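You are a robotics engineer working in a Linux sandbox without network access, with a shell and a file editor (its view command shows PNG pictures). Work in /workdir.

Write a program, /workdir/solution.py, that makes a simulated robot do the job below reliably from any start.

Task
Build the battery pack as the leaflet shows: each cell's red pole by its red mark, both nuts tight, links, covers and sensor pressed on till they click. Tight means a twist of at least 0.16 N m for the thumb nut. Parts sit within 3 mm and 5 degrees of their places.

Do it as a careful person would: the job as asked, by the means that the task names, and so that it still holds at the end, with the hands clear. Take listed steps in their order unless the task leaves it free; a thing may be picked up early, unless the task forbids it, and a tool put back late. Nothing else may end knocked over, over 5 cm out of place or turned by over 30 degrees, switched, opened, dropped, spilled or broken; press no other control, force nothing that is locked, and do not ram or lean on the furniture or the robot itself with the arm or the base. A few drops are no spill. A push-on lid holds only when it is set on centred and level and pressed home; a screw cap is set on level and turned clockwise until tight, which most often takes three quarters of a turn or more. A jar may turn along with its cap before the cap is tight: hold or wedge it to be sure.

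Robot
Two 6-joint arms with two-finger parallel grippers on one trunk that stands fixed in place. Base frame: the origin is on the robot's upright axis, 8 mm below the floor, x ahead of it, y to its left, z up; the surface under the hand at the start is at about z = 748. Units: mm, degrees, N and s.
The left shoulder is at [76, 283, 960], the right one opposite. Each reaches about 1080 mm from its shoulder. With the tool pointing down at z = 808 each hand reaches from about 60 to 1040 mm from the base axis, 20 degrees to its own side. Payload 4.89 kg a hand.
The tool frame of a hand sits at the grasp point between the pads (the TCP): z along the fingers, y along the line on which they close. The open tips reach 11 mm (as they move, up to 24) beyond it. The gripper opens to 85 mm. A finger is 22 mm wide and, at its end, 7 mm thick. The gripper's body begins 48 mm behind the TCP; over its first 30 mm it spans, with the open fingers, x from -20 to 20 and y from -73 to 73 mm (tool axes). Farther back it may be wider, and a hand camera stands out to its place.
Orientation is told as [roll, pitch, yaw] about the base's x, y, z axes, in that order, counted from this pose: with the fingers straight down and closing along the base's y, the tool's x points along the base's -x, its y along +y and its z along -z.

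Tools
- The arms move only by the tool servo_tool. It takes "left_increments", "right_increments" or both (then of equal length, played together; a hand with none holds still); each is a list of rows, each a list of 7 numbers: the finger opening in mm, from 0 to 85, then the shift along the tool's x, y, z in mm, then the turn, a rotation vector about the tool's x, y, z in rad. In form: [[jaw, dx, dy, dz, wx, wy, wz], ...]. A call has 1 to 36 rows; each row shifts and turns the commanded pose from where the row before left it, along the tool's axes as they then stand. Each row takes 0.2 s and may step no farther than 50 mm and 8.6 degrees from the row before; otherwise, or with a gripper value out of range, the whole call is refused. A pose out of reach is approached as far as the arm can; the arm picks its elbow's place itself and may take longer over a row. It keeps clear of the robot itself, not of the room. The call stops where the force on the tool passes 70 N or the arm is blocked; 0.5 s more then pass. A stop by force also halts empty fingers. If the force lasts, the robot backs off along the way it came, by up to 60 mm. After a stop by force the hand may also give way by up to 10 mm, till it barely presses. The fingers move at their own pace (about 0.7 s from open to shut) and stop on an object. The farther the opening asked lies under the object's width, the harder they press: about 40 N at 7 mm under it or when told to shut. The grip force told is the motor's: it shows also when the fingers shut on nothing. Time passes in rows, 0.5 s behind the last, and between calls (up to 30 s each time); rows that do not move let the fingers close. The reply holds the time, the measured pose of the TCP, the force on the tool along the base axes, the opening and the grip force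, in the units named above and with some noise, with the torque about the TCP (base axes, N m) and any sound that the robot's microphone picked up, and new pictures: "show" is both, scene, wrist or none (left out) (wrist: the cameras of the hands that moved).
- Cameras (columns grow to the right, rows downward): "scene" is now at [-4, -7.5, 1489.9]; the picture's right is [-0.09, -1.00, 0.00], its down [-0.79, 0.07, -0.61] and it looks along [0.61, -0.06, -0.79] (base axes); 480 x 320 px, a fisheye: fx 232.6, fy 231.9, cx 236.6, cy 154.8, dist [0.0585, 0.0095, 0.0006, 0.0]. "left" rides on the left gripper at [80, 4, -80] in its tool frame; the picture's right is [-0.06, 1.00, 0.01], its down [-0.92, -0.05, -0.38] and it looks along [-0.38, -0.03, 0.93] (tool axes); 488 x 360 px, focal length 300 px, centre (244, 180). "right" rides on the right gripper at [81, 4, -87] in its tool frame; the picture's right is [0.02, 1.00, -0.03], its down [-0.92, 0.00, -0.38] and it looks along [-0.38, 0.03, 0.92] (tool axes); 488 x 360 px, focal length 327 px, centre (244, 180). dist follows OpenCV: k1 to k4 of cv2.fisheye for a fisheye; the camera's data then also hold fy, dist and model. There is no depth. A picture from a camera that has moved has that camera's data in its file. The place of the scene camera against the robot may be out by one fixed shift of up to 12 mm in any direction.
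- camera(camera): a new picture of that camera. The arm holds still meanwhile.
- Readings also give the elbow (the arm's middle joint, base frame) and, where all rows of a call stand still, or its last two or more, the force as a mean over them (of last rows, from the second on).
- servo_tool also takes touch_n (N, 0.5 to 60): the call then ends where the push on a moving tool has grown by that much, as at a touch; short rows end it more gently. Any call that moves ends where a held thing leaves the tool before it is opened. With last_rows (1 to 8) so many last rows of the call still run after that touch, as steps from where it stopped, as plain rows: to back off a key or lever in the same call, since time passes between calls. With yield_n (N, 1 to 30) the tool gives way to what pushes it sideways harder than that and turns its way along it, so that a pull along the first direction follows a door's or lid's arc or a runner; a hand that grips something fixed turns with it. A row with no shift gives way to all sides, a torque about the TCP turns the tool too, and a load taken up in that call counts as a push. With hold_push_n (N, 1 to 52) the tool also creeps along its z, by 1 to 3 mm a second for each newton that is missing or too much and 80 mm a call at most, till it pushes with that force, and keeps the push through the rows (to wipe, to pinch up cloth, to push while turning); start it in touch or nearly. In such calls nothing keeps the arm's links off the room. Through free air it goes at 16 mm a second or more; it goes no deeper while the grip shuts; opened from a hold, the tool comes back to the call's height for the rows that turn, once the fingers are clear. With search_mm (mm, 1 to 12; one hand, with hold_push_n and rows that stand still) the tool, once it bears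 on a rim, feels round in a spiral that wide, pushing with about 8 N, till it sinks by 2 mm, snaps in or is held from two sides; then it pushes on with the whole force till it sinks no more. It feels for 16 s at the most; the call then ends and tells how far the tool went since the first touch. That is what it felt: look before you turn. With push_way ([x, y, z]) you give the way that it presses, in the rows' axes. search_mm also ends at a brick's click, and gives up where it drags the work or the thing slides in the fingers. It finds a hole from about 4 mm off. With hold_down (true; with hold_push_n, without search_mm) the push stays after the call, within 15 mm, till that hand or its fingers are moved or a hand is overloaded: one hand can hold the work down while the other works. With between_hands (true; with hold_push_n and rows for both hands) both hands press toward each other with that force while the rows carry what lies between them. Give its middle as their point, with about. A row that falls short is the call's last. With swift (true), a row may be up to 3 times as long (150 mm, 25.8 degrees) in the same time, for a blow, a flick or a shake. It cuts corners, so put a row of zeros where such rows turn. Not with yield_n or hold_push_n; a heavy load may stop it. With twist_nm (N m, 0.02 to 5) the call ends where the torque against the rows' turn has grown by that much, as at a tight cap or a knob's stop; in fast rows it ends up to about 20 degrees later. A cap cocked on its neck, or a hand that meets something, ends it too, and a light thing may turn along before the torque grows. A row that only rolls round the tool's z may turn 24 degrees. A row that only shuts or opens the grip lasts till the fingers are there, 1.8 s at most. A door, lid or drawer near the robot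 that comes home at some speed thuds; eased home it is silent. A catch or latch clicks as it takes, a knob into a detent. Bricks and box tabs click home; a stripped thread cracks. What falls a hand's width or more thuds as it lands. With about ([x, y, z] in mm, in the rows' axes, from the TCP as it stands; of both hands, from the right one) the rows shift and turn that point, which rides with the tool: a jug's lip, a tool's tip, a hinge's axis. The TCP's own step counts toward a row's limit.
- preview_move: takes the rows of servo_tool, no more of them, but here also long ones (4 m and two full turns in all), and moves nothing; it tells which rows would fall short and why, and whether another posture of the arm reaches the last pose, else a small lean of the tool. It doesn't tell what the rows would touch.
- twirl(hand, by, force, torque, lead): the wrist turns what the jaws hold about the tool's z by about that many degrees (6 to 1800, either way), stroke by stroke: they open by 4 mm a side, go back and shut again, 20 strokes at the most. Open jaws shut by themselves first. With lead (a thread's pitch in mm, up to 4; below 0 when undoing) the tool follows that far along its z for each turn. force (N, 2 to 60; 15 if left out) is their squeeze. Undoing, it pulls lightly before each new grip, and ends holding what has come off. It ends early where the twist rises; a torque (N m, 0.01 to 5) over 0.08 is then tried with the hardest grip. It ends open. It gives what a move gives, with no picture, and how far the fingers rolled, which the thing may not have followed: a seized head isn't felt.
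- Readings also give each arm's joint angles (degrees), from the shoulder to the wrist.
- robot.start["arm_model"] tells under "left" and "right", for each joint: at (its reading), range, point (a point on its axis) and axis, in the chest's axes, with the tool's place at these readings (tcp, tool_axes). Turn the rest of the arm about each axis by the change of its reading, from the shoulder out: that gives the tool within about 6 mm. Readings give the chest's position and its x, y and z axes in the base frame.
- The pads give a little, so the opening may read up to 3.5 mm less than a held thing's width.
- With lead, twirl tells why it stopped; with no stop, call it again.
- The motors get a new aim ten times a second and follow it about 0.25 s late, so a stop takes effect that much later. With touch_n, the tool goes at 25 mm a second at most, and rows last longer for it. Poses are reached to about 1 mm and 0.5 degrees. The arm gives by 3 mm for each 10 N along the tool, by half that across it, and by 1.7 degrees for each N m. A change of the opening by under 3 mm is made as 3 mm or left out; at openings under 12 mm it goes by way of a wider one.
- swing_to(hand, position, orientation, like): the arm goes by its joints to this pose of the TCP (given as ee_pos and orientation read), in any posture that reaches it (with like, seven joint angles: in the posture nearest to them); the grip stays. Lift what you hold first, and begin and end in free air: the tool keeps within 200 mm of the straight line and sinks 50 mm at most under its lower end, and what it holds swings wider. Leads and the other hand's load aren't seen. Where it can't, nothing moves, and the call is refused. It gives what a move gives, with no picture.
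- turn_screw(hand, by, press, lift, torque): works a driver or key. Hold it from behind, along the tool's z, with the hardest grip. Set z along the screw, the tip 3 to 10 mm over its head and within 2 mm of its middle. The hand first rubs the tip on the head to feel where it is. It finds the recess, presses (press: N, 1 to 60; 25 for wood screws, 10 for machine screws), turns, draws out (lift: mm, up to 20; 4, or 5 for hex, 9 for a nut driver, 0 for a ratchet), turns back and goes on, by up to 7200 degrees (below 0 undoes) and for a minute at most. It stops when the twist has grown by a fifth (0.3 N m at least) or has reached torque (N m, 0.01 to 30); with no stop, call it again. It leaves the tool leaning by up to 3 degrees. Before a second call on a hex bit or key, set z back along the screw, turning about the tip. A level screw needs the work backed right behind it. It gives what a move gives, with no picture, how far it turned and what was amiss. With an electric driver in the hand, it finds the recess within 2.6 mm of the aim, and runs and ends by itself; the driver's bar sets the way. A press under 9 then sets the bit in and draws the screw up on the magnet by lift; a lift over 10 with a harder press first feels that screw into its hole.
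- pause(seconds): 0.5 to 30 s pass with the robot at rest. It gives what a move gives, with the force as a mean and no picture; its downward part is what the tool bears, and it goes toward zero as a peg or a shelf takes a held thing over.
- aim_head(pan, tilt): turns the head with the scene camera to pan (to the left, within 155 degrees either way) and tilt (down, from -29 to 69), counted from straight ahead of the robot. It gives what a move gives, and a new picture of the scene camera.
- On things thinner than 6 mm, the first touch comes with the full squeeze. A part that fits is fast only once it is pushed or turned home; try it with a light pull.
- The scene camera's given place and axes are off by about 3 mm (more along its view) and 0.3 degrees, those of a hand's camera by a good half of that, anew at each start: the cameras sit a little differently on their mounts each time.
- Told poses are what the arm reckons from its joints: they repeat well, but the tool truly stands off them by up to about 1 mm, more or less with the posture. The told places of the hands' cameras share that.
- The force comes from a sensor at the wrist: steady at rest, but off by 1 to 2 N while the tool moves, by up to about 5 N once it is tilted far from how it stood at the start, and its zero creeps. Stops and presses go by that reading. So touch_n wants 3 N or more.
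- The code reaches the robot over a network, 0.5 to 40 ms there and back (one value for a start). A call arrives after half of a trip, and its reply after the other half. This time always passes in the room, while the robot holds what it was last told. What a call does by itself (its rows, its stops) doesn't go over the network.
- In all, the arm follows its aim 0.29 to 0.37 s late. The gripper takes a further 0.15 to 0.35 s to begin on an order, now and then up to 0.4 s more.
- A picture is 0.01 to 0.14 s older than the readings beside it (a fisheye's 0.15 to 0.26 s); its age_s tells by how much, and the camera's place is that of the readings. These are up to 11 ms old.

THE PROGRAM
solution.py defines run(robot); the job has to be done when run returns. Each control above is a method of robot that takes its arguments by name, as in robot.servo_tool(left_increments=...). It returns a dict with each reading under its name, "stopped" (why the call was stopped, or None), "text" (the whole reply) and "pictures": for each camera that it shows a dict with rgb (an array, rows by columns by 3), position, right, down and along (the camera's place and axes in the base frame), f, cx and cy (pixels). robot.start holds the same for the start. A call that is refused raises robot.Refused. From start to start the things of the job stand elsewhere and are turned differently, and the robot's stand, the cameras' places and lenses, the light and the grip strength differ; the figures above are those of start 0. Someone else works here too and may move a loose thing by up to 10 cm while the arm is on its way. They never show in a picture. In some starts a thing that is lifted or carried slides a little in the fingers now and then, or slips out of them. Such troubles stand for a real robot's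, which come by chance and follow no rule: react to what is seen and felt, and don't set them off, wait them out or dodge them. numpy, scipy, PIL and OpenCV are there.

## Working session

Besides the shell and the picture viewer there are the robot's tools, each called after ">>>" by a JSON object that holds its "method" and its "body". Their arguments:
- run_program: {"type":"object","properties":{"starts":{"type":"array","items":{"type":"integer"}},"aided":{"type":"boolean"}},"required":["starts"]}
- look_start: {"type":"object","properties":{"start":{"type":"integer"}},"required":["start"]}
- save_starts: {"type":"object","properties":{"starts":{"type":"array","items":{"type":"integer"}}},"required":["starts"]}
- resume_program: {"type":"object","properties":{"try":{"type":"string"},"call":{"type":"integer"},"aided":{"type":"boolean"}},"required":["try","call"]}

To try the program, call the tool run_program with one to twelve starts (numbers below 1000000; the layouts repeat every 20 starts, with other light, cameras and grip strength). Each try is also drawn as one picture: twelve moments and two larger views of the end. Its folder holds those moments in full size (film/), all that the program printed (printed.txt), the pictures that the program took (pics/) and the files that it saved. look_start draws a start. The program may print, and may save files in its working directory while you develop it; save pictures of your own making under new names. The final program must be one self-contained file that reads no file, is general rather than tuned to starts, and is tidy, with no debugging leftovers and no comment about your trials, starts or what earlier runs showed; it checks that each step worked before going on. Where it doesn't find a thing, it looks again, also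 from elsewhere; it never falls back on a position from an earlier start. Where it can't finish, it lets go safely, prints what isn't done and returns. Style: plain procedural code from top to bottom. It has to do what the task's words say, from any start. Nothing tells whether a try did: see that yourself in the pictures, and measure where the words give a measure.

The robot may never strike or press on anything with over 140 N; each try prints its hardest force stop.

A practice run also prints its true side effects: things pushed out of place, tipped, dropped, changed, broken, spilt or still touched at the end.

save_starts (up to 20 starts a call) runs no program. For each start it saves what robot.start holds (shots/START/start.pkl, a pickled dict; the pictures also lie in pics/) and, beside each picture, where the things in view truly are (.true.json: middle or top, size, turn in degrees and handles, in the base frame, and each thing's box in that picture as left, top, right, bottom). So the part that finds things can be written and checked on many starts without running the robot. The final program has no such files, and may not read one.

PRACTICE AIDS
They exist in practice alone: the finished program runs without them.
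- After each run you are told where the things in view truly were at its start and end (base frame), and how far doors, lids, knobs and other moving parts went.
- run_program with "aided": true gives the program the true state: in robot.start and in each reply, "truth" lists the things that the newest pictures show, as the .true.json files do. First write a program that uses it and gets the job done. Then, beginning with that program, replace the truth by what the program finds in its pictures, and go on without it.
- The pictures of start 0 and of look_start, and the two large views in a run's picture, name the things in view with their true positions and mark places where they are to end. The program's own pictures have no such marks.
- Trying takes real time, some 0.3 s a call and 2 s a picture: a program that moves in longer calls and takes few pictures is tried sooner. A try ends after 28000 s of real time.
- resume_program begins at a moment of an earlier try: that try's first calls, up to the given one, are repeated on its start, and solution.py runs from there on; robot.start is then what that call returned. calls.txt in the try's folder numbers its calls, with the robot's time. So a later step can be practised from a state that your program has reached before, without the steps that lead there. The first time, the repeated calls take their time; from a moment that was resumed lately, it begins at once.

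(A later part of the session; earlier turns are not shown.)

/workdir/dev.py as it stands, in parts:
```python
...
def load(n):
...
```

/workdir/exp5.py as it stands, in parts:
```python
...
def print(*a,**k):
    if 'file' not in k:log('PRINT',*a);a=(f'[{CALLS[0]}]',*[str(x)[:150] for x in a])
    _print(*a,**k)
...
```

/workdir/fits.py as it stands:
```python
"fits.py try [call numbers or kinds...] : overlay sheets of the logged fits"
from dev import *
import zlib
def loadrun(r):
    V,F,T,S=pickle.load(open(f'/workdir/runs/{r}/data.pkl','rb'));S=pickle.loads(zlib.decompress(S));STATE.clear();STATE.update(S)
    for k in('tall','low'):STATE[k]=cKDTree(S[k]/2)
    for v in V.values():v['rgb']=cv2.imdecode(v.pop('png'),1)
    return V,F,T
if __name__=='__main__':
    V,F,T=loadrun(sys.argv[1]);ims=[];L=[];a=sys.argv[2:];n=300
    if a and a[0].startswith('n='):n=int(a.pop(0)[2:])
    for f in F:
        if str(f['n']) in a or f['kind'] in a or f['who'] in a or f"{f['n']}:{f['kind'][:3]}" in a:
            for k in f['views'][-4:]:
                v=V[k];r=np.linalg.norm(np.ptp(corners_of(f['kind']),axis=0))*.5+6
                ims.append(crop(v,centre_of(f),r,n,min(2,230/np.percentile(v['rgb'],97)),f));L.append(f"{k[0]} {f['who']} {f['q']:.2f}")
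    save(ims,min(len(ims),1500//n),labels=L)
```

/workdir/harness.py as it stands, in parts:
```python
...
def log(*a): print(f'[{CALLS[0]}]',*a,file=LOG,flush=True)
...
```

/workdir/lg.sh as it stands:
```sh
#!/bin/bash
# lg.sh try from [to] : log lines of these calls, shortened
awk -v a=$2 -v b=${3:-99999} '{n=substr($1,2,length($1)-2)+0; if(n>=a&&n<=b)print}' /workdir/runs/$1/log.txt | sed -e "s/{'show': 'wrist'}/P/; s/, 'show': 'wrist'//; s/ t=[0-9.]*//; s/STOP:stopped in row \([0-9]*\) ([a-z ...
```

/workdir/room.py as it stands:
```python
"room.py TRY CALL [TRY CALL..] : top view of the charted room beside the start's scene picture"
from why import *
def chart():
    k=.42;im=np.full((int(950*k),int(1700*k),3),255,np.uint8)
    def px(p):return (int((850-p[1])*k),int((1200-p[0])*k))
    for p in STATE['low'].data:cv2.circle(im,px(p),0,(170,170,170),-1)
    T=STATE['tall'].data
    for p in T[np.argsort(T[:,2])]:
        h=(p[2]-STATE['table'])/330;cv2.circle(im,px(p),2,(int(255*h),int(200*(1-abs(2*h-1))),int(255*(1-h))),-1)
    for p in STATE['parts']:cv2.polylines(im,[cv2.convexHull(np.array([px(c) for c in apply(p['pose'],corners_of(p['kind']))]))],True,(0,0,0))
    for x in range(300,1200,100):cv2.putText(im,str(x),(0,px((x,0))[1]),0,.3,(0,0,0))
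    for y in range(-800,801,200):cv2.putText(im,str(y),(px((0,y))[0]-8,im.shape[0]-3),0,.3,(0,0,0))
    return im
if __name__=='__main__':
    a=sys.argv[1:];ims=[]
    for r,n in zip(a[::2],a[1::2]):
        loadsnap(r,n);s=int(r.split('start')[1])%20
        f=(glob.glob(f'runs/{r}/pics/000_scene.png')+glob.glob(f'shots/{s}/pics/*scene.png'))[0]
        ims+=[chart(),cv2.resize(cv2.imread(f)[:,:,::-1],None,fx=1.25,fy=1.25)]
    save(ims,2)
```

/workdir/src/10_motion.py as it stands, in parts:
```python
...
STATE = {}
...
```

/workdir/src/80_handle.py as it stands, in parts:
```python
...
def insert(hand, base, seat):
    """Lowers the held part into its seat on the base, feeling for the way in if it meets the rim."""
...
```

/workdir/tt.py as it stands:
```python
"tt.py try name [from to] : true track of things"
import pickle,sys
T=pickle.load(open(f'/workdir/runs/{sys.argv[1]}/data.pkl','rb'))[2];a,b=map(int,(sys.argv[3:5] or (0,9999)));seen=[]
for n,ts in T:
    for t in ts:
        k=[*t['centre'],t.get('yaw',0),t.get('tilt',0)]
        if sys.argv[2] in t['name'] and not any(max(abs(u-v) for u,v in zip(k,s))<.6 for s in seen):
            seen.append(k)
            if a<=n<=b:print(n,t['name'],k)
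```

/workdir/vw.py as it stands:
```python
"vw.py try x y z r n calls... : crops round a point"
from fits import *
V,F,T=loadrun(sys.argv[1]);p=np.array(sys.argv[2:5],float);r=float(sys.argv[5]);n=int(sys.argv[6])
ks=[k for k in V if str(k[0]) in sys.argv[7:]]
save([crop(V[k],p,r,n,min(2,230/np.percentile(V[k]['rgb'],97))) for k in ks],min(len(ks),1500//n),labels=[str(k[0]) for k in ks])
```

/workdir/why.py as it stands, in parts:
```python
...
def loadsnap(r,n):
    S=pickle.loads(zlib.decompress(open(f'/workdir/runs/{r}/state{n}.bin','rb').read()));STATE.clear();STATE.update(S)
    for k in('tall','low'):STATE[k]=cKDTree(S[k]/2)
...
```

View /workdir/v/a.jpg

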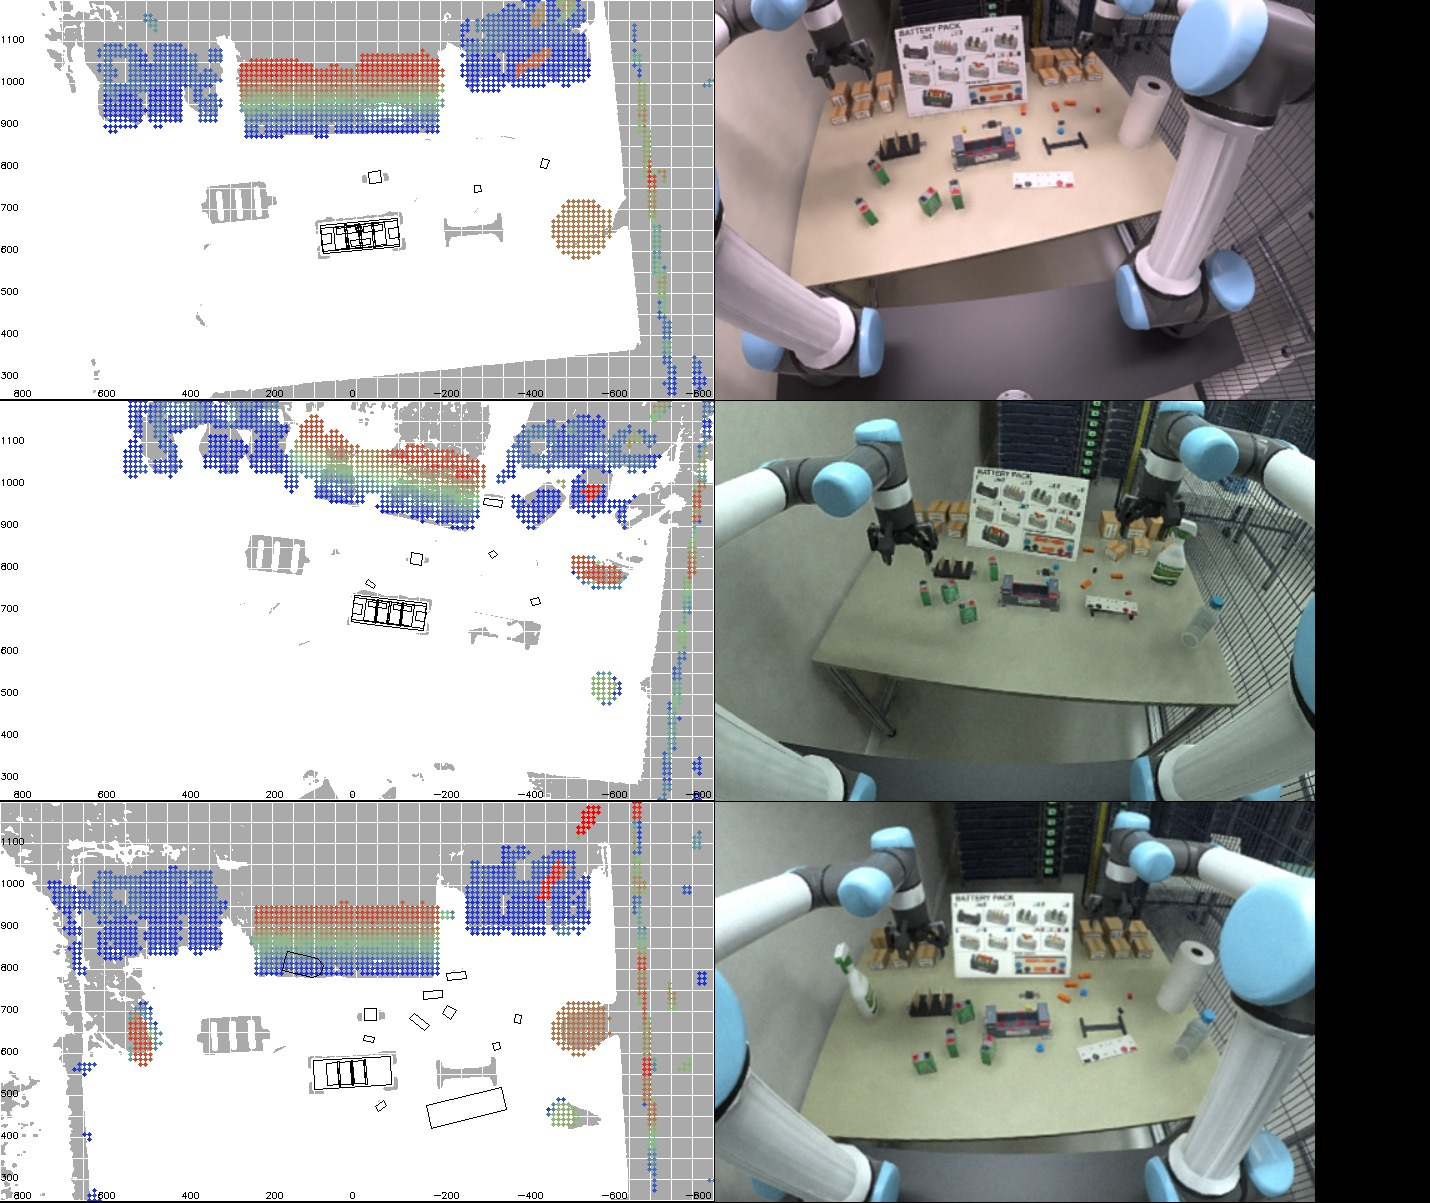

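```bash
cd /workdir && export OMP_NUM_THREADS=1 OPENBLAS_NUM_THREADS=1; W=170 ./lg.sh 029_start11 136 215 | grep -v "look_from\|park"; python vw.py 029_start11 564 -36 802 75 370 187 188 191 192
```

```text
[136] carry>take>travel l 15 P [407.1,266.7,870.2] F [-1.0,0.5,0.5] T [-0.04,-0.16,0.01] w 69.1 0.0 
[136] fit take cell on_edge 0.79 moved [-0.47 -0.19 -0.03] [0. 0. 0.02] at [406.86 266.59 739.5 ] yaw 14.3 tilt 0.0
[137] carry>take l 18 {'touch_n': 4} [406.8,266.9,809.0] F [-0.6,0.8,0.8] T [-0.08,-0.08,0.03] w 69.1 0.1 
[138] take>set_jaws l 2 [406.8,266.9,809.2] F [-0.8,0.8,1.0] T [-0.06,-0.09,0.02] w 53.6 50.6 
[139] carry>lift l 9 {'touch_n': 9} [407.5,266.9,838.6] F [-1.2,1.0,-1.4] T [-0.12,-0.18,0.0] w 53.6 50.4 
[140] carry>insert>travel l 27 P [406.3,266.7,936.5] F [-1.1,-0.3,-0.3] T [0.06,-0.16,0.01] w 0.0 1.9 STOP:stopped in row 5 (left hand): the held thing left the tool; the
[140] PRINT cell: stopped in row 5 (left hand): the held thing left the tool; the commanded pose is now the measured one
[141] build>free_hands l 4 [406.3,266.6,936.5] F [-0.7,-0.4,-0.2] T [0.07,-0.1,0.0] w 0.0 26.6 
[142] build>free_hands l 7 [406.4,266.8,996.5] F [-0.7,0.3,0.7] T [-0.02,-0.09,0.0] w 0.0 27.3 
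[142] === snapshot cell
[144] where cell on_edge 0.05 moved [-1.12 0.03 0.19] at [405.73 266.61 739.7 ] yaw 14.4 tilt 0.0
[144] lies cell on_edge 0.21 lead 0.14 at [424.91 196.85 757.52] z axis [0.65 0.69 0.33]
[146] where cell on_edge 0.04 moved [-0.21 0.03 0.3 ] at [406.65 266.61 739.81] yaw 15.9 tilt 0.0
[146] lies cell on_edge 0.25 lead 0.07 at [466.44 184.36 766. ] z axis [-0.73 0.68 -0. ]
[151] new cell [465 203 783]0.71 [584 438 850]0.50
[153] lies cell on_edge 0.50 lead 0.02 at [430.24 222.77 769.04] z axis [ 0.73 -0.69 0. ]
[155] lies cell on_edge 0.68 lead 0.42 at [428.18 220.53 766.13] z axis [ 0.73 -0.69 0. ]
[155] plan cell left lean 0 cost 5 table [422.9 210.67 765.4 ]
[156] carry>take>travel l 31 P [455.5,195.0,836.6] F [-1.0,0.3,0.9] T [-0.03,-0.14,0.02] w 42.8 0.0 
[156] fit take cell on_edge 0.69 moved [-0.25 0.47 -0.02] [ 0. -0. -0.06] at [427.96 221.03 766.11] yaw 46.6 tilt 90.0
[157] carry>take l 13 {'touch_n': 4} [454.8,196.0,793.7] F [-1.2,0.4,0.5] T [-0.05,-0.16,0.02] w 42.8 0.1 
[158] take>set_jaws l 2 [454.7,196.0,793.9] F [-1.9,0.7,1.4] T [-0.04,-0.17,0.03] w 26.6 50.8 
[159] carry>lift l 9 {'touch_n': 9} [454.8,196.0,823.8] F [-1.3,0.0,-1.5] T [0.02,-0.19,-0.01] w 26.6 51.0 
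[160] carry>set_down>travel l 13 P [459.1,211.6,822.8] F [-0.9,0.1,-1.6] T [-0.01,-0.14,0.01] w 26.6 51.0 
[160] fit hold cell on_edge 0.62 moved [-0.4 -0.25 0.36 0. -0.45 0.02] at [422.92 211.45 794.43]
[161] carry>set_down l 8 {'touch_n': 4} [459.7,210.7,800.6] F [-0.7,0.0,-0.9] T [0.0,-0.08,0.03] w 26.6 51.2 
[162] carry>set_down l 14 {'touch_n': 3} [459.8,210.9,794.4] F [-1.3,0.4,-1.1] T [-0.05,-0.18,0.03] w 26.6 50.4 TOUCH 9
[163] let_go>set_jaws l 2 [459.8,210.9,794.1] F [-1.2,0.4,0.6] T [-0.05,-0.18,0.03] w 34.9 0.1 
[164] carry>let_go l 7 P [459.6,210.9,849.5] F [-0.9,0.6,0.5] T [-0.08,-0.13,-0.01] w 34.9 0.2 
[164] === snapshot cell
[166] where cell on_edge 0.63 moved [-0.46 -0.08 -0.44] at [423.01 210.41 765.78] yaw 90.7 tilt 90.0
[166] plan cell left lean 51 cost 8 table [460. 210.67 738.71]
[167] carry>take>travel l 19 P [543.2,211.3,816.6] F [-0.7,0.0,-0.5] T [-0.07,0.05,0.01] w 43.2 0.0 
[167] fit take cell on_edge 0.71 moved [ 0.36 -0.13 -0.01] [-0. 0. -0.25] at [423.37 210.44 765.77] yaw 90.5 tilt 90.0
[168] carry>take l 18 {'touch_n': 4} [494.8,211.1,777.2] F [-0.4,0.6,-0.8] T [-0.11,0.11,0.1] w 43.2 0.1 
[169] take>set_jaws l 2 [494.9,211.1,776.9] F [-0.7,0.0,0.9] T [-0.09,-0.05,0.04] w 26.6 50.2 
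[170] carry>lift l 9 {'touch_n': 9} [494.7,211.0,807.2] F [-1.0,0.4,-2.6] T [-0.1,0.01,0.05] w 26.6 50.9 
[171] carry>set_down>travel l 23 P [450.5,205.4,840.1] F [-0.8,-0.7,-0.5] T [0.01,0.03,0.01] w 26.6 50.8 
[171] fit hold cell on_edge 0.65 moved [ 0.18 0.16 0.8 -0.17 -0.62 0.16] at [460.3 211.96 767.79]
[172] carry>set_down l 8 {'touch_n': 4} [450.4,204.1,818.1] F [-1.0,-0.2,-0.4] T [-0.05,0.02,-0.03] w 26.6 50.5 
[173] carry>set_down l 14 {'touch_n': 3} [450.3,204.6,811.6] F [-1.2,-0.4,1.8] T [-0.03,-0.02,-0.01] w 26.6 50.2 TOUCH 9
[174] let_go>set_jaws l 2 [450.3,204.6,811.6] F [-1.1,-0.3,1.8] T [-0.04,0.02,-0.02] w 34.9 0.0 
[175] carry>let_go l 7 P [420.3,188.0,854.7] F [-1.0,-1.2,1.6] T [0.07,0.01,0.04] w 34.9 0.0 
[175] === snapshot cell
[177] where cell on_edge 0.78 moved [-0.99 -0.83 -0.14] at [459.02 209.73 739.09] yaw 120.0 tilt 0.2
[177] plan cell left lean 0 cost 1 case [557.93 -36.6 743.15]
[179] where case on_edge 0.90 moved [ 0.02 -0.21 0.03] at [555.27 10.73 738.54] yaw -86.8 tilt 0.0
[180] carry>take>travel l 33 P [458.6,209.3,870.0] F [-0.4,-0.5,0.2] T [0.07,-0.08,0.02] w 69.1 0.1 
[180] fit take cell on_edge 0.84 moved [ 0.25 0.05 -0.01] [0. 0. 0.] at [459.27 209.79 739.08] yaw 120.0 tilt 0.2
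[181] carry>take l 18 {'touch_n': 4} [459.4,210.4,808.3] F [-1.3,0.3,0.7] T [-0.03,-0.18,0.02] w 69.1 0.0 
[182] take>set_jaws l 2 [459.3,210.4,808.4] F [-1.2,0.5,0.5] T [-0.07,-0.18,0.02] w 53.6 50.4 
[183] carry>lift l 9 {'touch_n': 9} [459.7,209.8,838.6] F [-1.2,0.1,-1.4] T [0.0,-0.18,-0.01] w 53.6 49.6 
[184] carry>insert>travel l 22 P [459.6,209.7,926.2] F [-1.4,0.2,0.3] T [-0.03,-0.22,0.0] w 0.0 17.6 STOP:stopped in row 4 (left hand): the held thing left the tool; the 
[184] PRINT cell: stopped in row 4 (left hand): the held thing left the tool; the commanded pose is now the measured one
[185] build>free_hands l 4 [459.7,209.7,926.1] F [-1.8,0.3,0.5] T [-0.03,-0.26,0.01] w 0.0 38.4 
[186] build>free_hands l 7 [459.2,209.8,986.0] F [-0.5,0.3,0.0] T [-0.04,-0.08,0.01] w 0.0 38.5 
[186] === snapshot cell
[188] where cell on_edge 0.04 moved [ 0.21 -0.75 1.14] at [459.48 209.04 740.21] yaw 121.3 tilt 0.2
[188] lies cell on_edge 0.14 lead 0.02 at [514.56 273.97 758.42] z axis [-0.22 -0.52 0.83]
[193] new cell [591 403 857]0.77 [526 268 781]0.70
[196] lies cell on_edge 0.10 lead 0.05 at [649.32 434.23 859.65] z axis [-0.97 -0.24 0. ]
[198] lies cell on_edge 0.83 lead 0.47 at [554.9 284.03 766.02] z axis [-0.86 -0.52 -0. ]
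[198] plan cell left lean 56 cost 8 table [500. 230.67 738.71]
[199] carry>take>travel l 36 [455.8,222.8,819.5] F [-0.4,-0.3,0.8] T [-0.04,0.06,-0.01] w 42.5 0.0 
[200] carry>take>travel l 9 P [446.7,219.4,811.8] F [0.1,-1.0,1.2] T [-0.01,0.16,0.1] w 42.5 0.1 
[200] fit take cell on_edge 0.56 moved [0.34 0.18 0.01] [0. 0. 0.07] at [555.21 284.25 766.03] yaw 121.1 tilt 90.0
[201] carry>take l 18 {'touch_n': 4} [492.1,245.5,776.1] F [-0.5,-1.0,1.5] T [-0.04,0.14,0.06] w 42.5 0.0 
[202] take>set_jaws l 2 [492.1,245.5,776.2] F [-0.3,-0.8,1.6] T [-0.02,0.1,0.12] w 26.6 50.8 
[203] carry>lift l 8 {'touch_n': 9} [492.4,246.0,806.3] F [-0.4,-0.9,-0.8] T [-0.04,0.16,0.05] w 26.6 50.9 
[204] carry>set_down>travel l 22 P [509.3,236.1,842.9] F [-1.0,0.6,-1.8] T [-0.08,-0.12,0.08] w 26.6 50.7 
[204] fit hold cell on_edge 0.61 moved [-0.77 0.15 0.31 0.2 -0.69 -0.12] at [499.5 230.38 768.98]
[205] carry>set_down l 8 {'touch_n': 4} [509.3,236.1,831.7] F [-0.9,0.1,0.7] T [-0.07,-0.09,0.09] w 26.6 51.1 TOUCH 5
[206] let_go>set_jaws l 2 [509.3,236.1,831.7] F [-1.5,0.2,-0.3] T [-0.04,-0.12,0.08] w 35.3 0.1 
[207] carry>let_go l 7 P [535.2,250.9,877.3] F [-2.1,0.6,-0.3] T [-0.1,-0.2,0.11] w 35.3 0.0 
[207] === snapshot cell
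[209] where cell on_edge 0.53 moved [ 0.46 1.18 -0.89] at [499.91 231.64 756.88] yaw 119.5 tilt 0.4
[209] plan cell left lean 0 cost 1 case [557.95 -36.81 743.19]
[211] where case on_edge 0.89 moved [-0.16 0.19 0.09] at [555.11 10.92 738.62] yaw -86.8 tilt 0.0
[212] carry>take>travel l 20 P [500.9,231.4,887.7] F [-0.6,0.0,0.2] T [0.01,-0.11,0.01] w 69.1 0.1 
[212] fit take cell on_edge 0.53 moved [-0.37 0.14 -0.02] [-0. 0. -0.01] at [499.54 231.78 756.87] yaw 119.5 tilt 0.4
[213] carry>take l 18 {'touch_n': 4} [500.3,231.2,826.1] F [-1.2,0.0,0.7] T [0.01,-0.17,0.02] w 69.1 0.1 
[214] take>set_jaws l 2 [500.2,231.2,826.3] F [-1.3,0.5,0.9] T [-0.07,-0.14,0.0] w 53.6 50.6 
[215] carry>lift l 8 {'touch_n': 9} [499.7,231.7,855.9] F [-1.7,0.3,-1.9] T [-0.04,-0.25,0.0] w 53.6 50.7 
```

View /workdir/v/a.jpg

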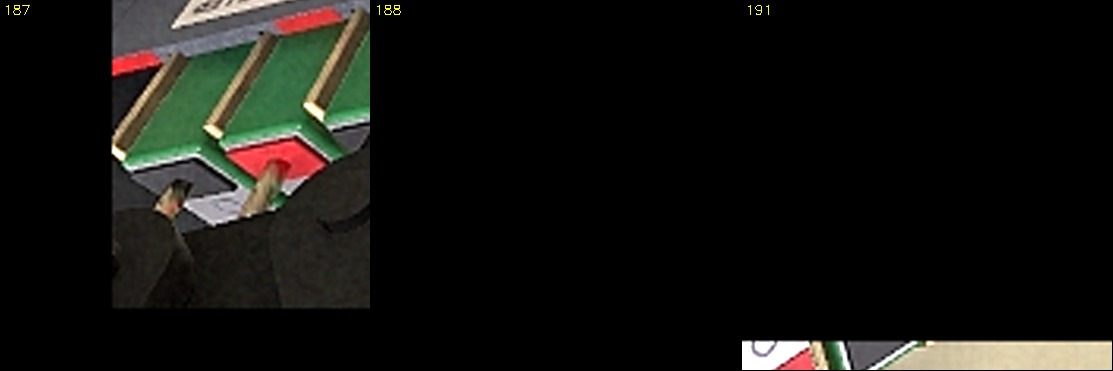

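```bash
cd /workdir && export OMP_NUM_THREADS=1 OPENBLAS_NUM_THREADS=1; W=170 ./lg.sh 029_start11 216 240 | grep -v "look_from\|park"; python fits.py 029_start11 n=300 198 204 209 212 216 
```

```text
[216] carry>insert>travel l 23 P [557.5,-37.3,907.6] F [-1.6,0.1,-1.2] T [0.0,-0.24,0.01] w 53.6 50.1 
[216] fit hold cell on_edge 0.42 moved [-0.24 0.17 -0.24 -0.02 -1.23 0.11] at [557.73 -38.12 838.41]
[217] insert>go_exactly l 5 [557.8,-37.4,892.5] F [-1.2,0.7,-1.3] T [-0.09,-0.18,0.01] w 53.6 50.7 
[218] insert>go_exactly l 3 [557.8,-37.3,892.5] F [-1.0,0.5,-1.2] T [-0.07,-0.15,0.0] w 53.6 51.0 
[219] insert>go_exactly l 3 [557.9,-37.7,891.8] F [-1.1,0.6,-0.8] T [-0.09,-0.17,0.01] w 53.6 50.4 
[220] carry>insert l 36 {'touch_n': 4} [557.7,-37.7,881.3] F [-0.3,-0.9,-1.4] T [0.14,-0.06,0.02] w 53.6 50.4 TOUCH 11
[221] carry>insert l 2 P [557.8,-37.7,881.2] F [-0.4,-1.0,0.0] T [0.16,-0.05,0.01] w 53.6 50.0 
[221] fit hold cell on_edge 0.40 moved [-0.05 -0.18 -0.05 -0.01 -0.28 0.01] at [557.78 -37.04 812.05]
[222] carry>insert l 4 {'hold_push_n': 10,'search_mm': 2,'push_way': [-0.022687333572781358,-0.0,0.9997426093226983]} [556.7,-37.5,852.8] F [-1.1,0.6,-0.5] T [0.02,-0.05,
[223] carry>insert l 33 {'touch_n': 4} [556.8,-37.5,852.9] F [-0.7,0.1,-1.5] T [-0.01,-0.12,0.02] w 53.6 50.1 TOUCH 3
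[224] let_go>set_jaws l 2 [557.3,-37.6,853.1] F [0.8,0.2,1.4] T [0.0,-0.17,0.01] w 61.9 0.6 
[225] advance>let_go l 7 P [557.6,-38.7,907.7] F [-0.5,0.2,0.2] T [-0.03,-0.09,0.0] w 61.6 0.1 
[225] fit advance cell on_edge 0.10 moved [-0.11 -0.07 0.35] [ 0. 0. -0.01] at [557.66 -36.69 743.63] yaw 93.2 tilt 0.0
[225] === snapshot cell
[227] where cell on_edge 0.15 moved [-0.77 0.37 1.89] at [556.89 -36.32 745.52] yaw 93.6 tilt 0.0
[227] lies cell on_edge 0.22 lead 0.04 at [524.48 -35.04 782.05] z axis [0.95 0.32 0. ]
[232] new cell [570 -39 821]0.94 [728 87 850]0.51
[234] lies cell on_edge 0.26 lead 0.38 at [586.53 -68.34 820.81] z axis [-0.41 0.91 0. ]
[236] lies cell on_edge 0.17 lead 0.13 at [580.12 -71.47 827.64] z axis [-0.33 0.94 0. ]
[240] new cell [564 -40 813]1.15 [819 146 773]0.77 [585 39 858]0.62
```

View /workdir/v/a.jpg

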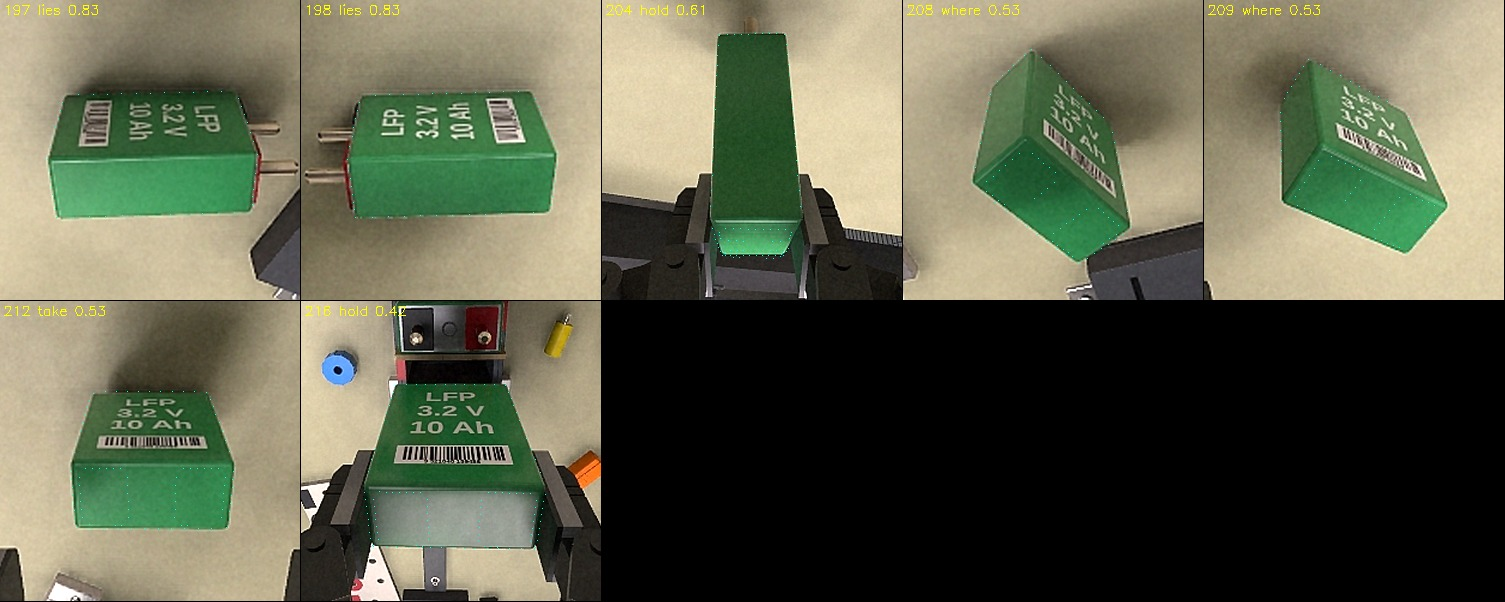

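```bash
cd /workdir && export OMP_NUM_THREADS=1 OPENBLAS_NUM_THREADS=1; W=150 ./lg.sh 029_start6 40 58 | grep -v "look_from\|park"; W=150 ./lg.sh 029_start6 155 190 | grep -v "look_from\|park"; python tt.py 029_start6 "top frame" 0 200; W=150 ./lg.sh 029_start6 392 406 | grep -v "look_from\|park";
```

```text
[40] where barrier on_edge 0.55 moved [ 0.63 -2.06 2.47] at [854.64 222.92 750.77] yaw 85.6 tilt 3.5
[40] plan barrier left lean 0 cost 0 case [734.69 28.16 756.27]
[42] where case on_edge 0.87 moved [-0.04 -0.16 0.21] at [732.44 -1.62 747.31] yaw -94.2 tilt 0.0
[43] carry>take>travel l 21 P [855.2,229.0,854.2] F [-0.5,-0.1,-0.1] T [-0.01,-0.08,0.0] w 18.7 0.1 
[43] fit take barrier on_edge 0.64 moved [ 0.03 -0.39 0. ] [ 0. -0. 0.02] at [854.66 222.54 750.77] yaw 85.6 tilt 3.5
[44] carry>take l 12 {'touch_n': 4} [855.1,226.4,815.7] F [-0.4,0.3,0.3] T [-0.05,-0.04,-0.01] w 18.7 0.0 
[45] take>set_jaws l 2 [855.3,230.2,816.3] F [0.2,7.2,-0.2] T [0.55,-0.01,0.13] w 3.1 65.7 
[46] carry>lift l 9 {'touch_n': 9} [855.7,230.7,828.8] F [0.5,1.2,0.2] T [0.04,0.05,0.01] w 3.1 65.0 TOUCH 5
[47] let_go>set_jaws l 2 [855.6,230.5,827.9] F [-0.2,-0.1,0.3] T [0.02,-0.02,0.0] w 10.9 0.1 
[48] lift>let_go l 7 P [855.4,232.7,882.9] F [-0.1,0.3,-0.5] T [-0.05,0.0,-0.01] w 10.9 0.0 
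[48] PRINT barrier: it does not come free
[48] === snapshot barrier
[50] where barrier on_edge 0.44 moved [ 0.75 -2.72 -5.67] at [856.18 225.12 757.37] yaw 85.8 tilt 3.3
[50] lies barrier on_edge 0.62 lead 0.10 at [855.24 223.01 751.73] z axis [-0.01 0.15 0.99]
[52] where barrier on_edge 0.42 moved [-1.43 3.75 -6. ] at [854. 231.59 757.05] yaw 85.7 tilt 2.7
[52] lies barrier on_edge 0.64 lead 0.06 at [853.98 227.34 750.69] z axis [0. 0.08 1. ]
[52] plan barrier left lean 0 cost 0 case [734.6 28.01 756.48]
[54] where case on_edge 0.88 moved [ 0.08 0.1 -0.14] at [732.52 -1.53 747.16] yaw -94.2 tilt 0.0
[55] carry>take>travel l 25 P [855.2,235.6,853.8] F [-0.2,-0.6,-0.3] T [0.08,-0.03,-0.01] w 19.2 0.1 
[55] fit take barrier on_edge 0.67 moved [-0.37 -0.03 -0.01] [ 0. -0. -0.11] at [853.61 227.31 750.68] yaw 85.8 tilt 4.6
[56] carry>take l 12 {'touch_n': 4} [853.9,232.6,815.8] F [-0.8,-0.6,-0.3] T [0.08,-0.1,0.01] w 19.2 0.0 
[57] take>set_jaws l 2 [853.9,232.9,815.8] F [-0.8,0.8,-0.4] T [0.18,-0.12,0.0] w 3.1 65.7 
[58] carry>lift l 8 {'touch_n': 9} [854.1,232.4,845.7] F [-0.8,-2.2,-0.6] T [-0.13,-0.06,-0.03] w 3.1 65.7 
[157] where frame on_edge 0.79 moved [ 0.96 1.72 -0.5 ] at [ 623.69 -222.35 746.29] yaw -73.1 tilt 0.4
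[157] plan frame right lean 0 cost 6 case [732.53 -2.25 820.9 ]
[159] where case on_edge 0.89 moved [-0.77 0.18 0.83] at [731.76 -2.07 747.74] yaw -94.2 tilt 0.0
[160] carry>take>travel r 28 P [624.0,-222.5,792.6] F [0.5,0.4,-0.5] T [-0.06,0.07,0.01] w 68.4 0.1 
[160] fit take frame on_edge 0.73 moved [-0.04 -0.31 0.27] [ 0. -0. -0.05] at [ 623.65 -222.66 746.56] yaw -73.1 tilt 0.4
[161] carry>take r 9 {'touch_n': 4} [624.0,-222.6,771.4] F [0.5,0.8,-0.1] T [-0.12,0.08,0.01] w 68.4 0.0 TOUCH 9
[162] carry>take r 4 [624.1,-222.4,801.7] F [0.0,0.5,-0.5] T [-0.09,-0.01,0.0] w 68.4 0.2 
[162] PRINT frame: the fingers met something on their way to it
[162] === snapshot frame
[164] where frame on_edge 0.81 moved [0.02 0.41 0.04] at [ 623.67 -222.25 746.6 ] yaw -73.1 tilt 0.3
[164] plan frame right lean 0 cost 6 case [731.76 -2.07 821.74]
[166] where case on_edge 0.89 moved [-0.06 0.05 -0.22] at [731.7 -2.02 747.52] yaw -94.2 tilt 0.0
[167] carry>take>travel r 19 P [624.4,-222.2,792.5] F [0.2,0.6,-0.9] T [-0.1,0.03,0.0] w 68.4 0.0 
[167] fit take frame on_edge 0.76 moved [0.06 0.35 0.25] [ 0. -0. -0.07] at [ 623.73 -221.9 746.84] yaw -73.1 tilt 0.3
[168] carry>take r 9 {'touch_n': 4} [624.3,-221.5,771.3] F [0.0,0.5,1.0] T [-0.09,0.07,0.02] w 68.4 0.1 TOUCH 8
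[169] take>set_jaws r 2 [625.3,-221.5,775.9] F [-0.4,0.6,10.9] T [0.0,0.1,0.03] w 0.0 60.4 
[169] PRINT frame: the fingers stand 0.0 mm apart,which does not fit the part
[170] build>free_hands r 4 [625.3,-221.5,775.9] F [-0.5,0.5,10.9] T [0.01,0.07,0.01] w 0.0 60.8 
[171] build>free_hands r 8 [624.1,-221.5,798.8] F [0.5,0.1,-0.8] T [-0.04,0.08,0.0] w 0.0 52.1 STOP:stopped in row 3 (right hand): the held thing left
[171] === snapshot frame
[174] where frame on_edge 0.78 moved [-3.5 -0.93 -0.46] at [ 620.23 -222.83 746.39] yaw -75.4 tilt 0.4
[174] plan frame right lean 30 cost 31 case [731.7 -2.02 821.51]
[176] where case on_edge 0.86 moved [ 0.08 -0. -0.08] at [731.78 -2.02 747.44] yaw -94.2 tilt 0.0
[177] carry>take>travel r 26 P [611.5,-188.5,828.3] F [0.4,0.2,0.1] T [-0.03,0.07,0.01] w 68.1 0.1 
[177] fit take frame on_edge 0.84 moved [ 0.25 -0.21 0.18] [ 0. -0. -0.03] at [ 620.48 -223.05 746.56] yaw -75.5 tilt 0.4
[178] carry>take r 19 {'touch_n': 4} [620.4,-221.3,771.6] F [0.5,0.0,0.9] T [0.03,0.1,0.01] w 68.4 0.2 
[179] take>set_jaws r 2 [620.7,-220.0,778.0] F [-1.3,0.9,17.1] T [0.03,0.13,0.02] w 0.0 61.1 
[179] PRINT frame: the fingers stand 0.0 mm apart,which does not fit the part
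[180] build>free_hands r 4 [620.7,-220.0,778.0] F [-1.3,1.0,17.4] T [0.03,0.12,0.01] w 0.0 61.3 
[181] build>free_hands r 7 [619.4,-221.2,806.4] F [0.7,-0.3,-0.1] T [0.02,0.1,-0.03] w 0.0 56.7 STOP:stopped in row 4 (right hand): the held thing lef
[181] === snapshot frame
[183] where frame on_edge 0.03 moved [ 0.28 -0.32 1.05] at [ 620.77 -223.37 747.62] yaw -75.6 tilt 0.9
[183] lies frame on_edge 0.12 lead 0.02 at [ 618.62 -209.73 774.69] z axis [0.05 0.86 0.5 ]
[188] new frame [ 586 -148 751]2.00 [ 579 -160 787]1.00 [ 728 -137 872]0.80 [ 649 -185 824]0.73
1 top frame [624.0, -222.0, 750.0, -73.0, 0]
169 top frame [621.0, -223.0, 749.0, -75.0, 0]
171 top frame [621.0, -223.0, 750.0, -75.0, 0]
178 top frame [587.0, -148.0, 749.0, -76.0, 0]
179 top frame [587.0, -147.0, 749.0, -81.0, 0]
181 top frame [586.0, -148.0, 750.0, -81.0, 0]
197 top frame [586.0, -148.0, 780.0, -81.0, 0]
198 top frame [732.0, -2.0, 859.0, -94.0, 0]
199 top frame [732.0, -1.0, 844.0, -94.0, 0]
[392] insert>go_exactly r 3 [749.5,28.9,883.4] F [0.6,0.4,-0.6] T [-0.08,0.09,0.01] w 13.3 70.9 
[393] carry>insert r 16 {'touch_n': 4} [749.5,28.9,863.6] F [0.4,0.4,-0.4] T [-0.07,0.06,0.02] w 13.3 70.7 
[394] advance>bear_down r 12 {'touch_n': 12} [749.5,29.0,862.6] F [0.6,0.5,1.1] T [-0.12,-0.03,0.02] w 13.3 70.6 TOUCH 9
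[395] advance>bear_down r 17 {'touch_n': 24} [749.4,28.8,862.5] F [-0.1,0.5,1.5] T [-0.12,0.05,0.0] w 13.3 70.5 TOUCH 14
[396] advance>bear_down r 23 {'touch_n': 38} [749.9,28.8,862.5] F [0.7,0.9,2.4] T [-0.11,0.07,0.02] w 13.3 70.7 TOUCH 21
[397] advance>bear_down r 31 {'touch_n': 54} [751.1,30.2,860.6] F [-1.5,0.8,2.7] T [-0.17,0.13,-0.01] w 13.3 71.0 TOUCH 30
[398] let_go>set_jaws r 2 [752.0,30.4,859.6] F [0.5,0.7,-0.4] T [-0.13,0.06,0.03] w 21.3 0.3 
[399] advance>let_go r 7 P [751.2,30.4,914.3] F [0.3,0.9,-0.8] T [-0.14,0.05,0.01] w 21.3 0.0 heard: thud
[399] fit advance link on_edge 0.00 moved [ 0. -0. -0.] [ 0. 0. -0.] at [748.75 28.4 826.85] yaw -93.6 tilt 0.0
[399] === snapshot link
[402] where link on_edge 0.17 moved [-2.88 0.61 3.13] at [745.87 29.01 829.98] yaw -93.5 tilt 0.0
[402] lies link on_edge 0.25 lead 0.10 at [750.42 42.08 839.27] z axis [ 0.19 -0.98 0. ]
[406] new link [820 -18 756]2.04 [ 928 -119 827]1.25 [817 -10 754]1.21 [ 918 -114 836]1.01 [765 -5 847]0.63
```

```bash
cd /workdir && export OMP_NUM_THREADS=1 OPENBLAS_NUM_THREADS=1; W=150 ./lg.sh 029_start6 378 391 | grep -v "look_from\|park"; python fits.py 029_start6 n=300 160 386 389 399 382 383 40
```

```text
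[379] lies link on_edge 0.33 lead 0.02 at [ 887.35 -281.44 759.48] z axis [ 0.87 -0.33 0.37]
[382] lies link on_edge 0.32 lead 0.12 at [ 892.47 -288.23 745.48] z axis [0. 0. 1.]
[382] plan link right lean 0 cost 1 frame [747.93 28.1 827.45]
[384] where frame on_edge 0.77 moved [ 1.19 0.38 -0.63] at [732.25 -0.13 821.05] yaw -93.6 tilt 0.0
[385] carry>take>travel r 36 [883.5,-272.2,811.7] F [0.4,0.6,-0.2] T [-0.11,0.07,0.02] w 28.9 0.0 
[386] carry>take>travel r 7 P [892.3,-288.5,805.1] F [0.1,0.5,-0.6] T [-0.1,0.03,0.01] w 28.9 0.0 
[386] fit take link on_edge 0.32 moved [ 0.16 -0. -0. ] [ 0. 0. -0.02] at [ 892.63 -288.23 745.48] yaw -29.0 tilt 0.0
[387] carry>take r 10 {'touch_n': 4} [892.2,-288.3,773.3] F [0.3,0.2,-0.3] T [-0.06,0.05,0.02] w 28.9 0.0 
[388] take>set_jaws r 2 [892.2,-288.3,773.4] F [0.7,0.4,0.1] T [-0.11,0.11,0.02] w 13.3 70.7 
[389] carry>lift r 9 {'touch_n': 5} [892.7,-288.2,803.2] F [0.2,0.3,-1.1] T [-0.06,0.04,0.01] w 13.3 70.5 
[390] carry>insert>travel r 22 P [748.9,28.5,889.8] F [0.5,0.1,-0.6] T [-0.01,0.07,0.03] w 13.3 70.8 
[390] fit hold link on_edge 0.03 moved [ 0.07 0.45 14.33 -0. 0.09 -0.02] at [748.36 28.18 847.56]
[390] fit insert frame on_edge 0.73 moved [-0.21 -0.17 0.02] [0. 0. 0.01] at [732.04 -0.3 821.08] yaw -93.6 tilt 0.0
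[391] insert>go_exactly r 3 [748.6,28.4,884.6] F [0.4,0.6,-0.4] T [-0.1,0.06,0.03] w 13.3 70.3 
```

View /workdir/v/a.jpg

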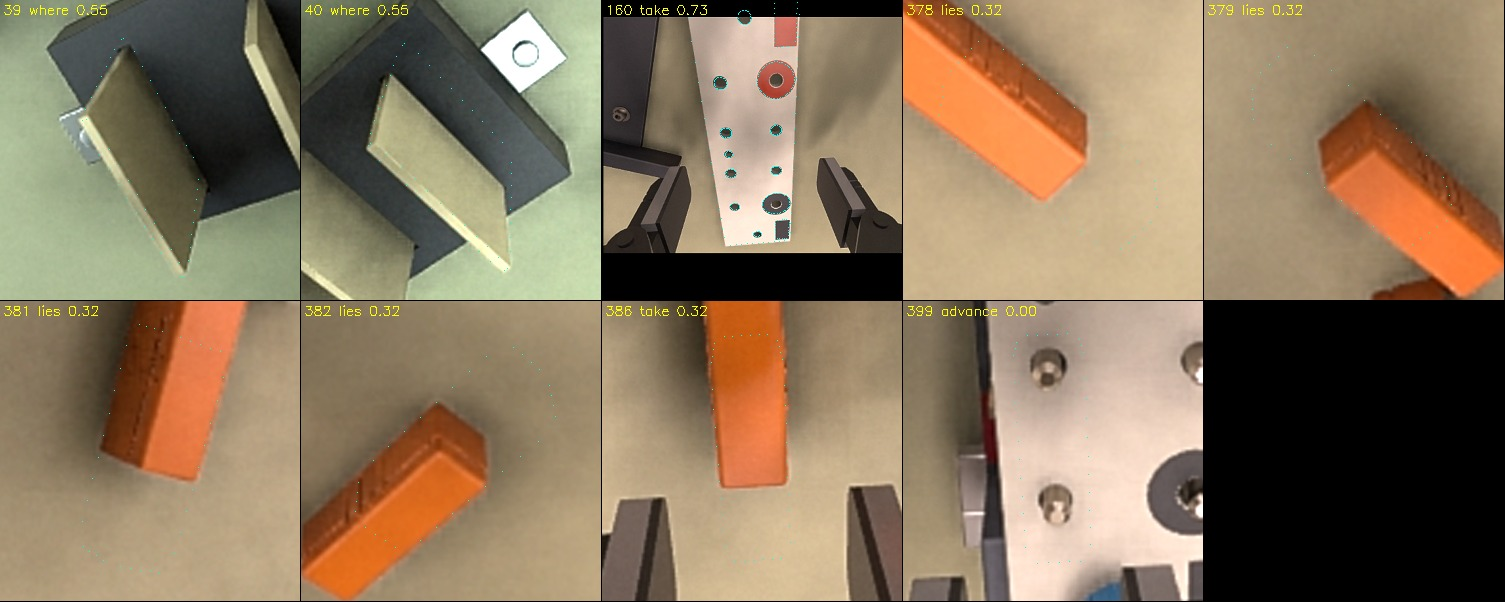

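```bash
cd /workdir && export OMP_NUM_THREADS=1 OPENBLAS_NUM_THREADS=1
cat > st.py <<'EOF'
import re,glob,sys,collections,numpy as np
D=collections.defaultdict(list)
for f in sorted(sum((glob.glob(f'runs/{p}*/log.txt') for p in sys.argv[1:]),[])):
    for l in open(f):
        m=re.match(r'\[(\d+)\]\s+(fit \w+|where|lies) ([a-z ]+) on_edge ([\d.]+)',l)
        if m:D[(m[2],m[3])].append(float(m[4]))
for k in sorted(D):
    v=np.sort(D[k]);print(k,len(v),'low',v[:7].tolist(),'med',np.median(v))
EOF
python st.py 029 027 028_ | grep -v "camera_seat\|find_case"
cat > /tmp/a.py <<'EOF'
import sys;sys.path.insert(0,'/workdir')
from why import *
import json
for r,n in(('029_start2',463),('029_start11',284),('029_start9',402),('029_start6',479)):
    loadsnap(r,n);s=int(r.split('start')[1]);seen={}
    for f in glob.glob(f'/workdir/shots/{s}/pics/*.true.json'):
        J=json.load(open(f));J=J if isinstance(J,list) else J.get('things',J)
        for t in J:seen[t['name']]=t
    T=STATE['tall'].data
    for k,t in seen.items():
        if 'bottle' in k or 'roll' in k:
            c=np.array(t['centre']);P=T[np.linalg.norm(T[:,:2]-c[:2],axis=1)<110]
            if len(P):print(r,k,c,t['size'],t.get('foot_top_z'),'chart x',P[:,0].min()-c[0],P[:,0].max()-c[0],'y',P[:,1].min()-c[1],P[:,1].max()-c[1],'top',P[:,2].max())
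EOF
python /tmp/a.py
```

```text
('fit advance', 'barrier') 24 low [0.57, 0.59, 0.6, 0.61, 0.63, 0.63, 0.66] med 0.705
('fit advance', 'black cover') 2 low [0.74, 0.82] med 0.78
('fit advance', 'cell') 32 low [0.1, 0.45, 0.5, 0.5, 0.53, 0.55, 0.58] med 0.72
('fit advance', 'frame') 7 low [0.85, 0.85, 0.86, 0.87, 0.89, 0.91, 0.91] med 0.87
('fit advance', 'link') 17 low [0.0, 0.39, 0.53, 0.59, 0.66, 0.69, 0.9] med 0.91
('fit advance', 'nut') 28 low [0.81, 0.81, 0.82, 0.82, 0.83, 0.83, 0.84] med 0.885
('fit advance', 'red cover') 4 low [0.0, 0.09, 0.46, 0.82] med 0.275
('fit advance', 'sensor') 4 low [0.52, 0.53, 0.6, 0.78] med 0.565
('fit hold', 'barrier') 25 low [0.43, 0.45, 0.7, 0.73, 0.73, 0.76, 0.76] med 0.83
('fit hold', 'black cover') 6 low [0.84, 0.85, 0.88, 0.94, 0.96, 0.97] med 0.9099999999999999
('fit hold', 'cell') 36 low [0.4, 0.42, 0.51, 0.51, 0.52, 0.53, 0.56] med 0.625
('fit hold', 'frame') 8 low [0.76, 0.8, 0.8, 0.81, 0.81, 0.81, 0.83] med 0.81
('fit hold', 'link') 38 low [0.03, 0.61, 0.61, 0.62, 0.63, 0.65, 0.65] med 0.765
('fit hold', 'nut') 15 low [0.67, 0.71, 0.78, 0.78, 0.79, 0.8, 0.82] med 0.82
('fit hold', 'red cover') 8 low [0.34, 0.38, 0.69, 0.82, 0.85, 0.86, 0.9] med 0.835
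('fit hold', 'sensor') 11 low [0.35, 0.36, 0.37, 0.38, 0.46, 0.64, 0.66] med 0.64
('fit insert', 'case') 24 low [0.78, 0.79, 0.79, 0.81, 0.81, 0.82, 0.82] med 0.845
('fit insert', 'frame') 41 low [0.37, 0.51, 0.7, 0.73, 0.76, 0.77, 0.79] med 0.84
('fit insert', 'holder') 4 low [0.82, 0.87, 0.9, 0.94] med 0.885
('fit take', 'barrier') 25 low [0.49, 0.53, 0.53, 0.58, 0.58, 0.59, 0.62] med 0.65
('fit take', 'black cover') 4 low [0.87, 0.96, 0.96, 0.96] med 0.96
('fit take', 'cell') 37 low [0.53, 0.56, 0.67, 0.69, 0.71, 0.73, 0.74] med 0.81
('fit take', 'frame') 10 low [0.73, 0.76, 0.77, 0.81, 0.84, 0.85, 0.85] med 0.845
('fit take', 'link') 38 low [0.32, 0.72, 0.77, 0.84, 0.86, 0.87, 0.87] med 0.905
('fit take', 'nut') 34 low [0.51, 0.81, 0.82, 0.84, 0.85, 0.85, 0.85] med 0.87
('fit take', 'red cover') 4 low [0.73, 0.85, 0.85, 0.94] med 0.85
('fit take', 'sensor') 9 low [0.66, 0.72, 0.88, 0.92, 0.93, 0.95, 0.95] med 0.93
('lies', 'barrier') 9 low [0.39, 0.4, 0.4, 0.42, 0.47, 0.48, 0.48] med 0.47
('lies', 'black cover') 4 low [0.4, 0.85, 0.88, 0.92] med 0.865
('lies', 'cell') 30 low [0.1, 0.14, 0.17, 0.21, 0.22, 0.24, 0.25] med 0.31
('lies', 'frame') 2 low [0.12, 0.76] med 0.44
('lies', 'link') 40 low [0.0, 0.0, 0.1, 0.1, 0.13, 0.2, 0.21] med 0.83
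('lies', 'nut') 19 low [0.78, 0.83, 0.86, 0.87, 0.87, 0.87, 0.87] med 0.9
('lies', 'red cover') 63 low [0.0, 0.0, 0.0, 0.0, 0.0, 0.0, 0.0] med 0.15
('lies', 'sensor') 5 low [0.81, 0.85, 0.87, 0.89, 0.91] med 0.87
('where', 'barrier') 30 low [0.4, 0.42, 0.42, 0.43, 0.44, 0.45, 0.47] med 0.59
('where', 'black cover') 4 low [0.45, 0.52, 0.89, 0.91] med 0.7050000000000001
('where', 'case') 69 low [0.7, 0.72, 0.75, 0.75, 0.75, 0.75, 0.76] med 0.85
('where', 'cell') 53 low [0.04, 0.04, 0.05, 0.15, 0.31, 0.33, 0.33] med 0.7
('where', 'frame') 73 low [0.03, 0.06, 0.24, 0.4, 0.42, 0.63, 0.66] med 0.84
('where', 'holder') 4 low [0.79, 0.89, 0.9, 0.93] med 0.895
('where', 'link') 48 low [0.0, 0.11, 0.17, 0.62, 0.62, 0.63, 0.64] med 0.78
('where', 'nut') 24 low [0.39, 0.48, 0.54, 0.67, 0.72, 0.81, 0.84] med 0.88
('where', 'red cover') 26 low [0.0, 0.0, 0.0, 0.0, 0.0, 0.0, 0.0] med 0.53
('where', 'sensor') 6 low [0.65, 0.73, 0.77, 0.84, 0.89, 0.99] med 0.8049999999999999
029_start6 paper towel roll [817. 521. 862.] [112.0, 112.0, 230.0] [747.0, 977.0] chart x -61.0 71.0 y -65.0 55.0 top 984.0
```

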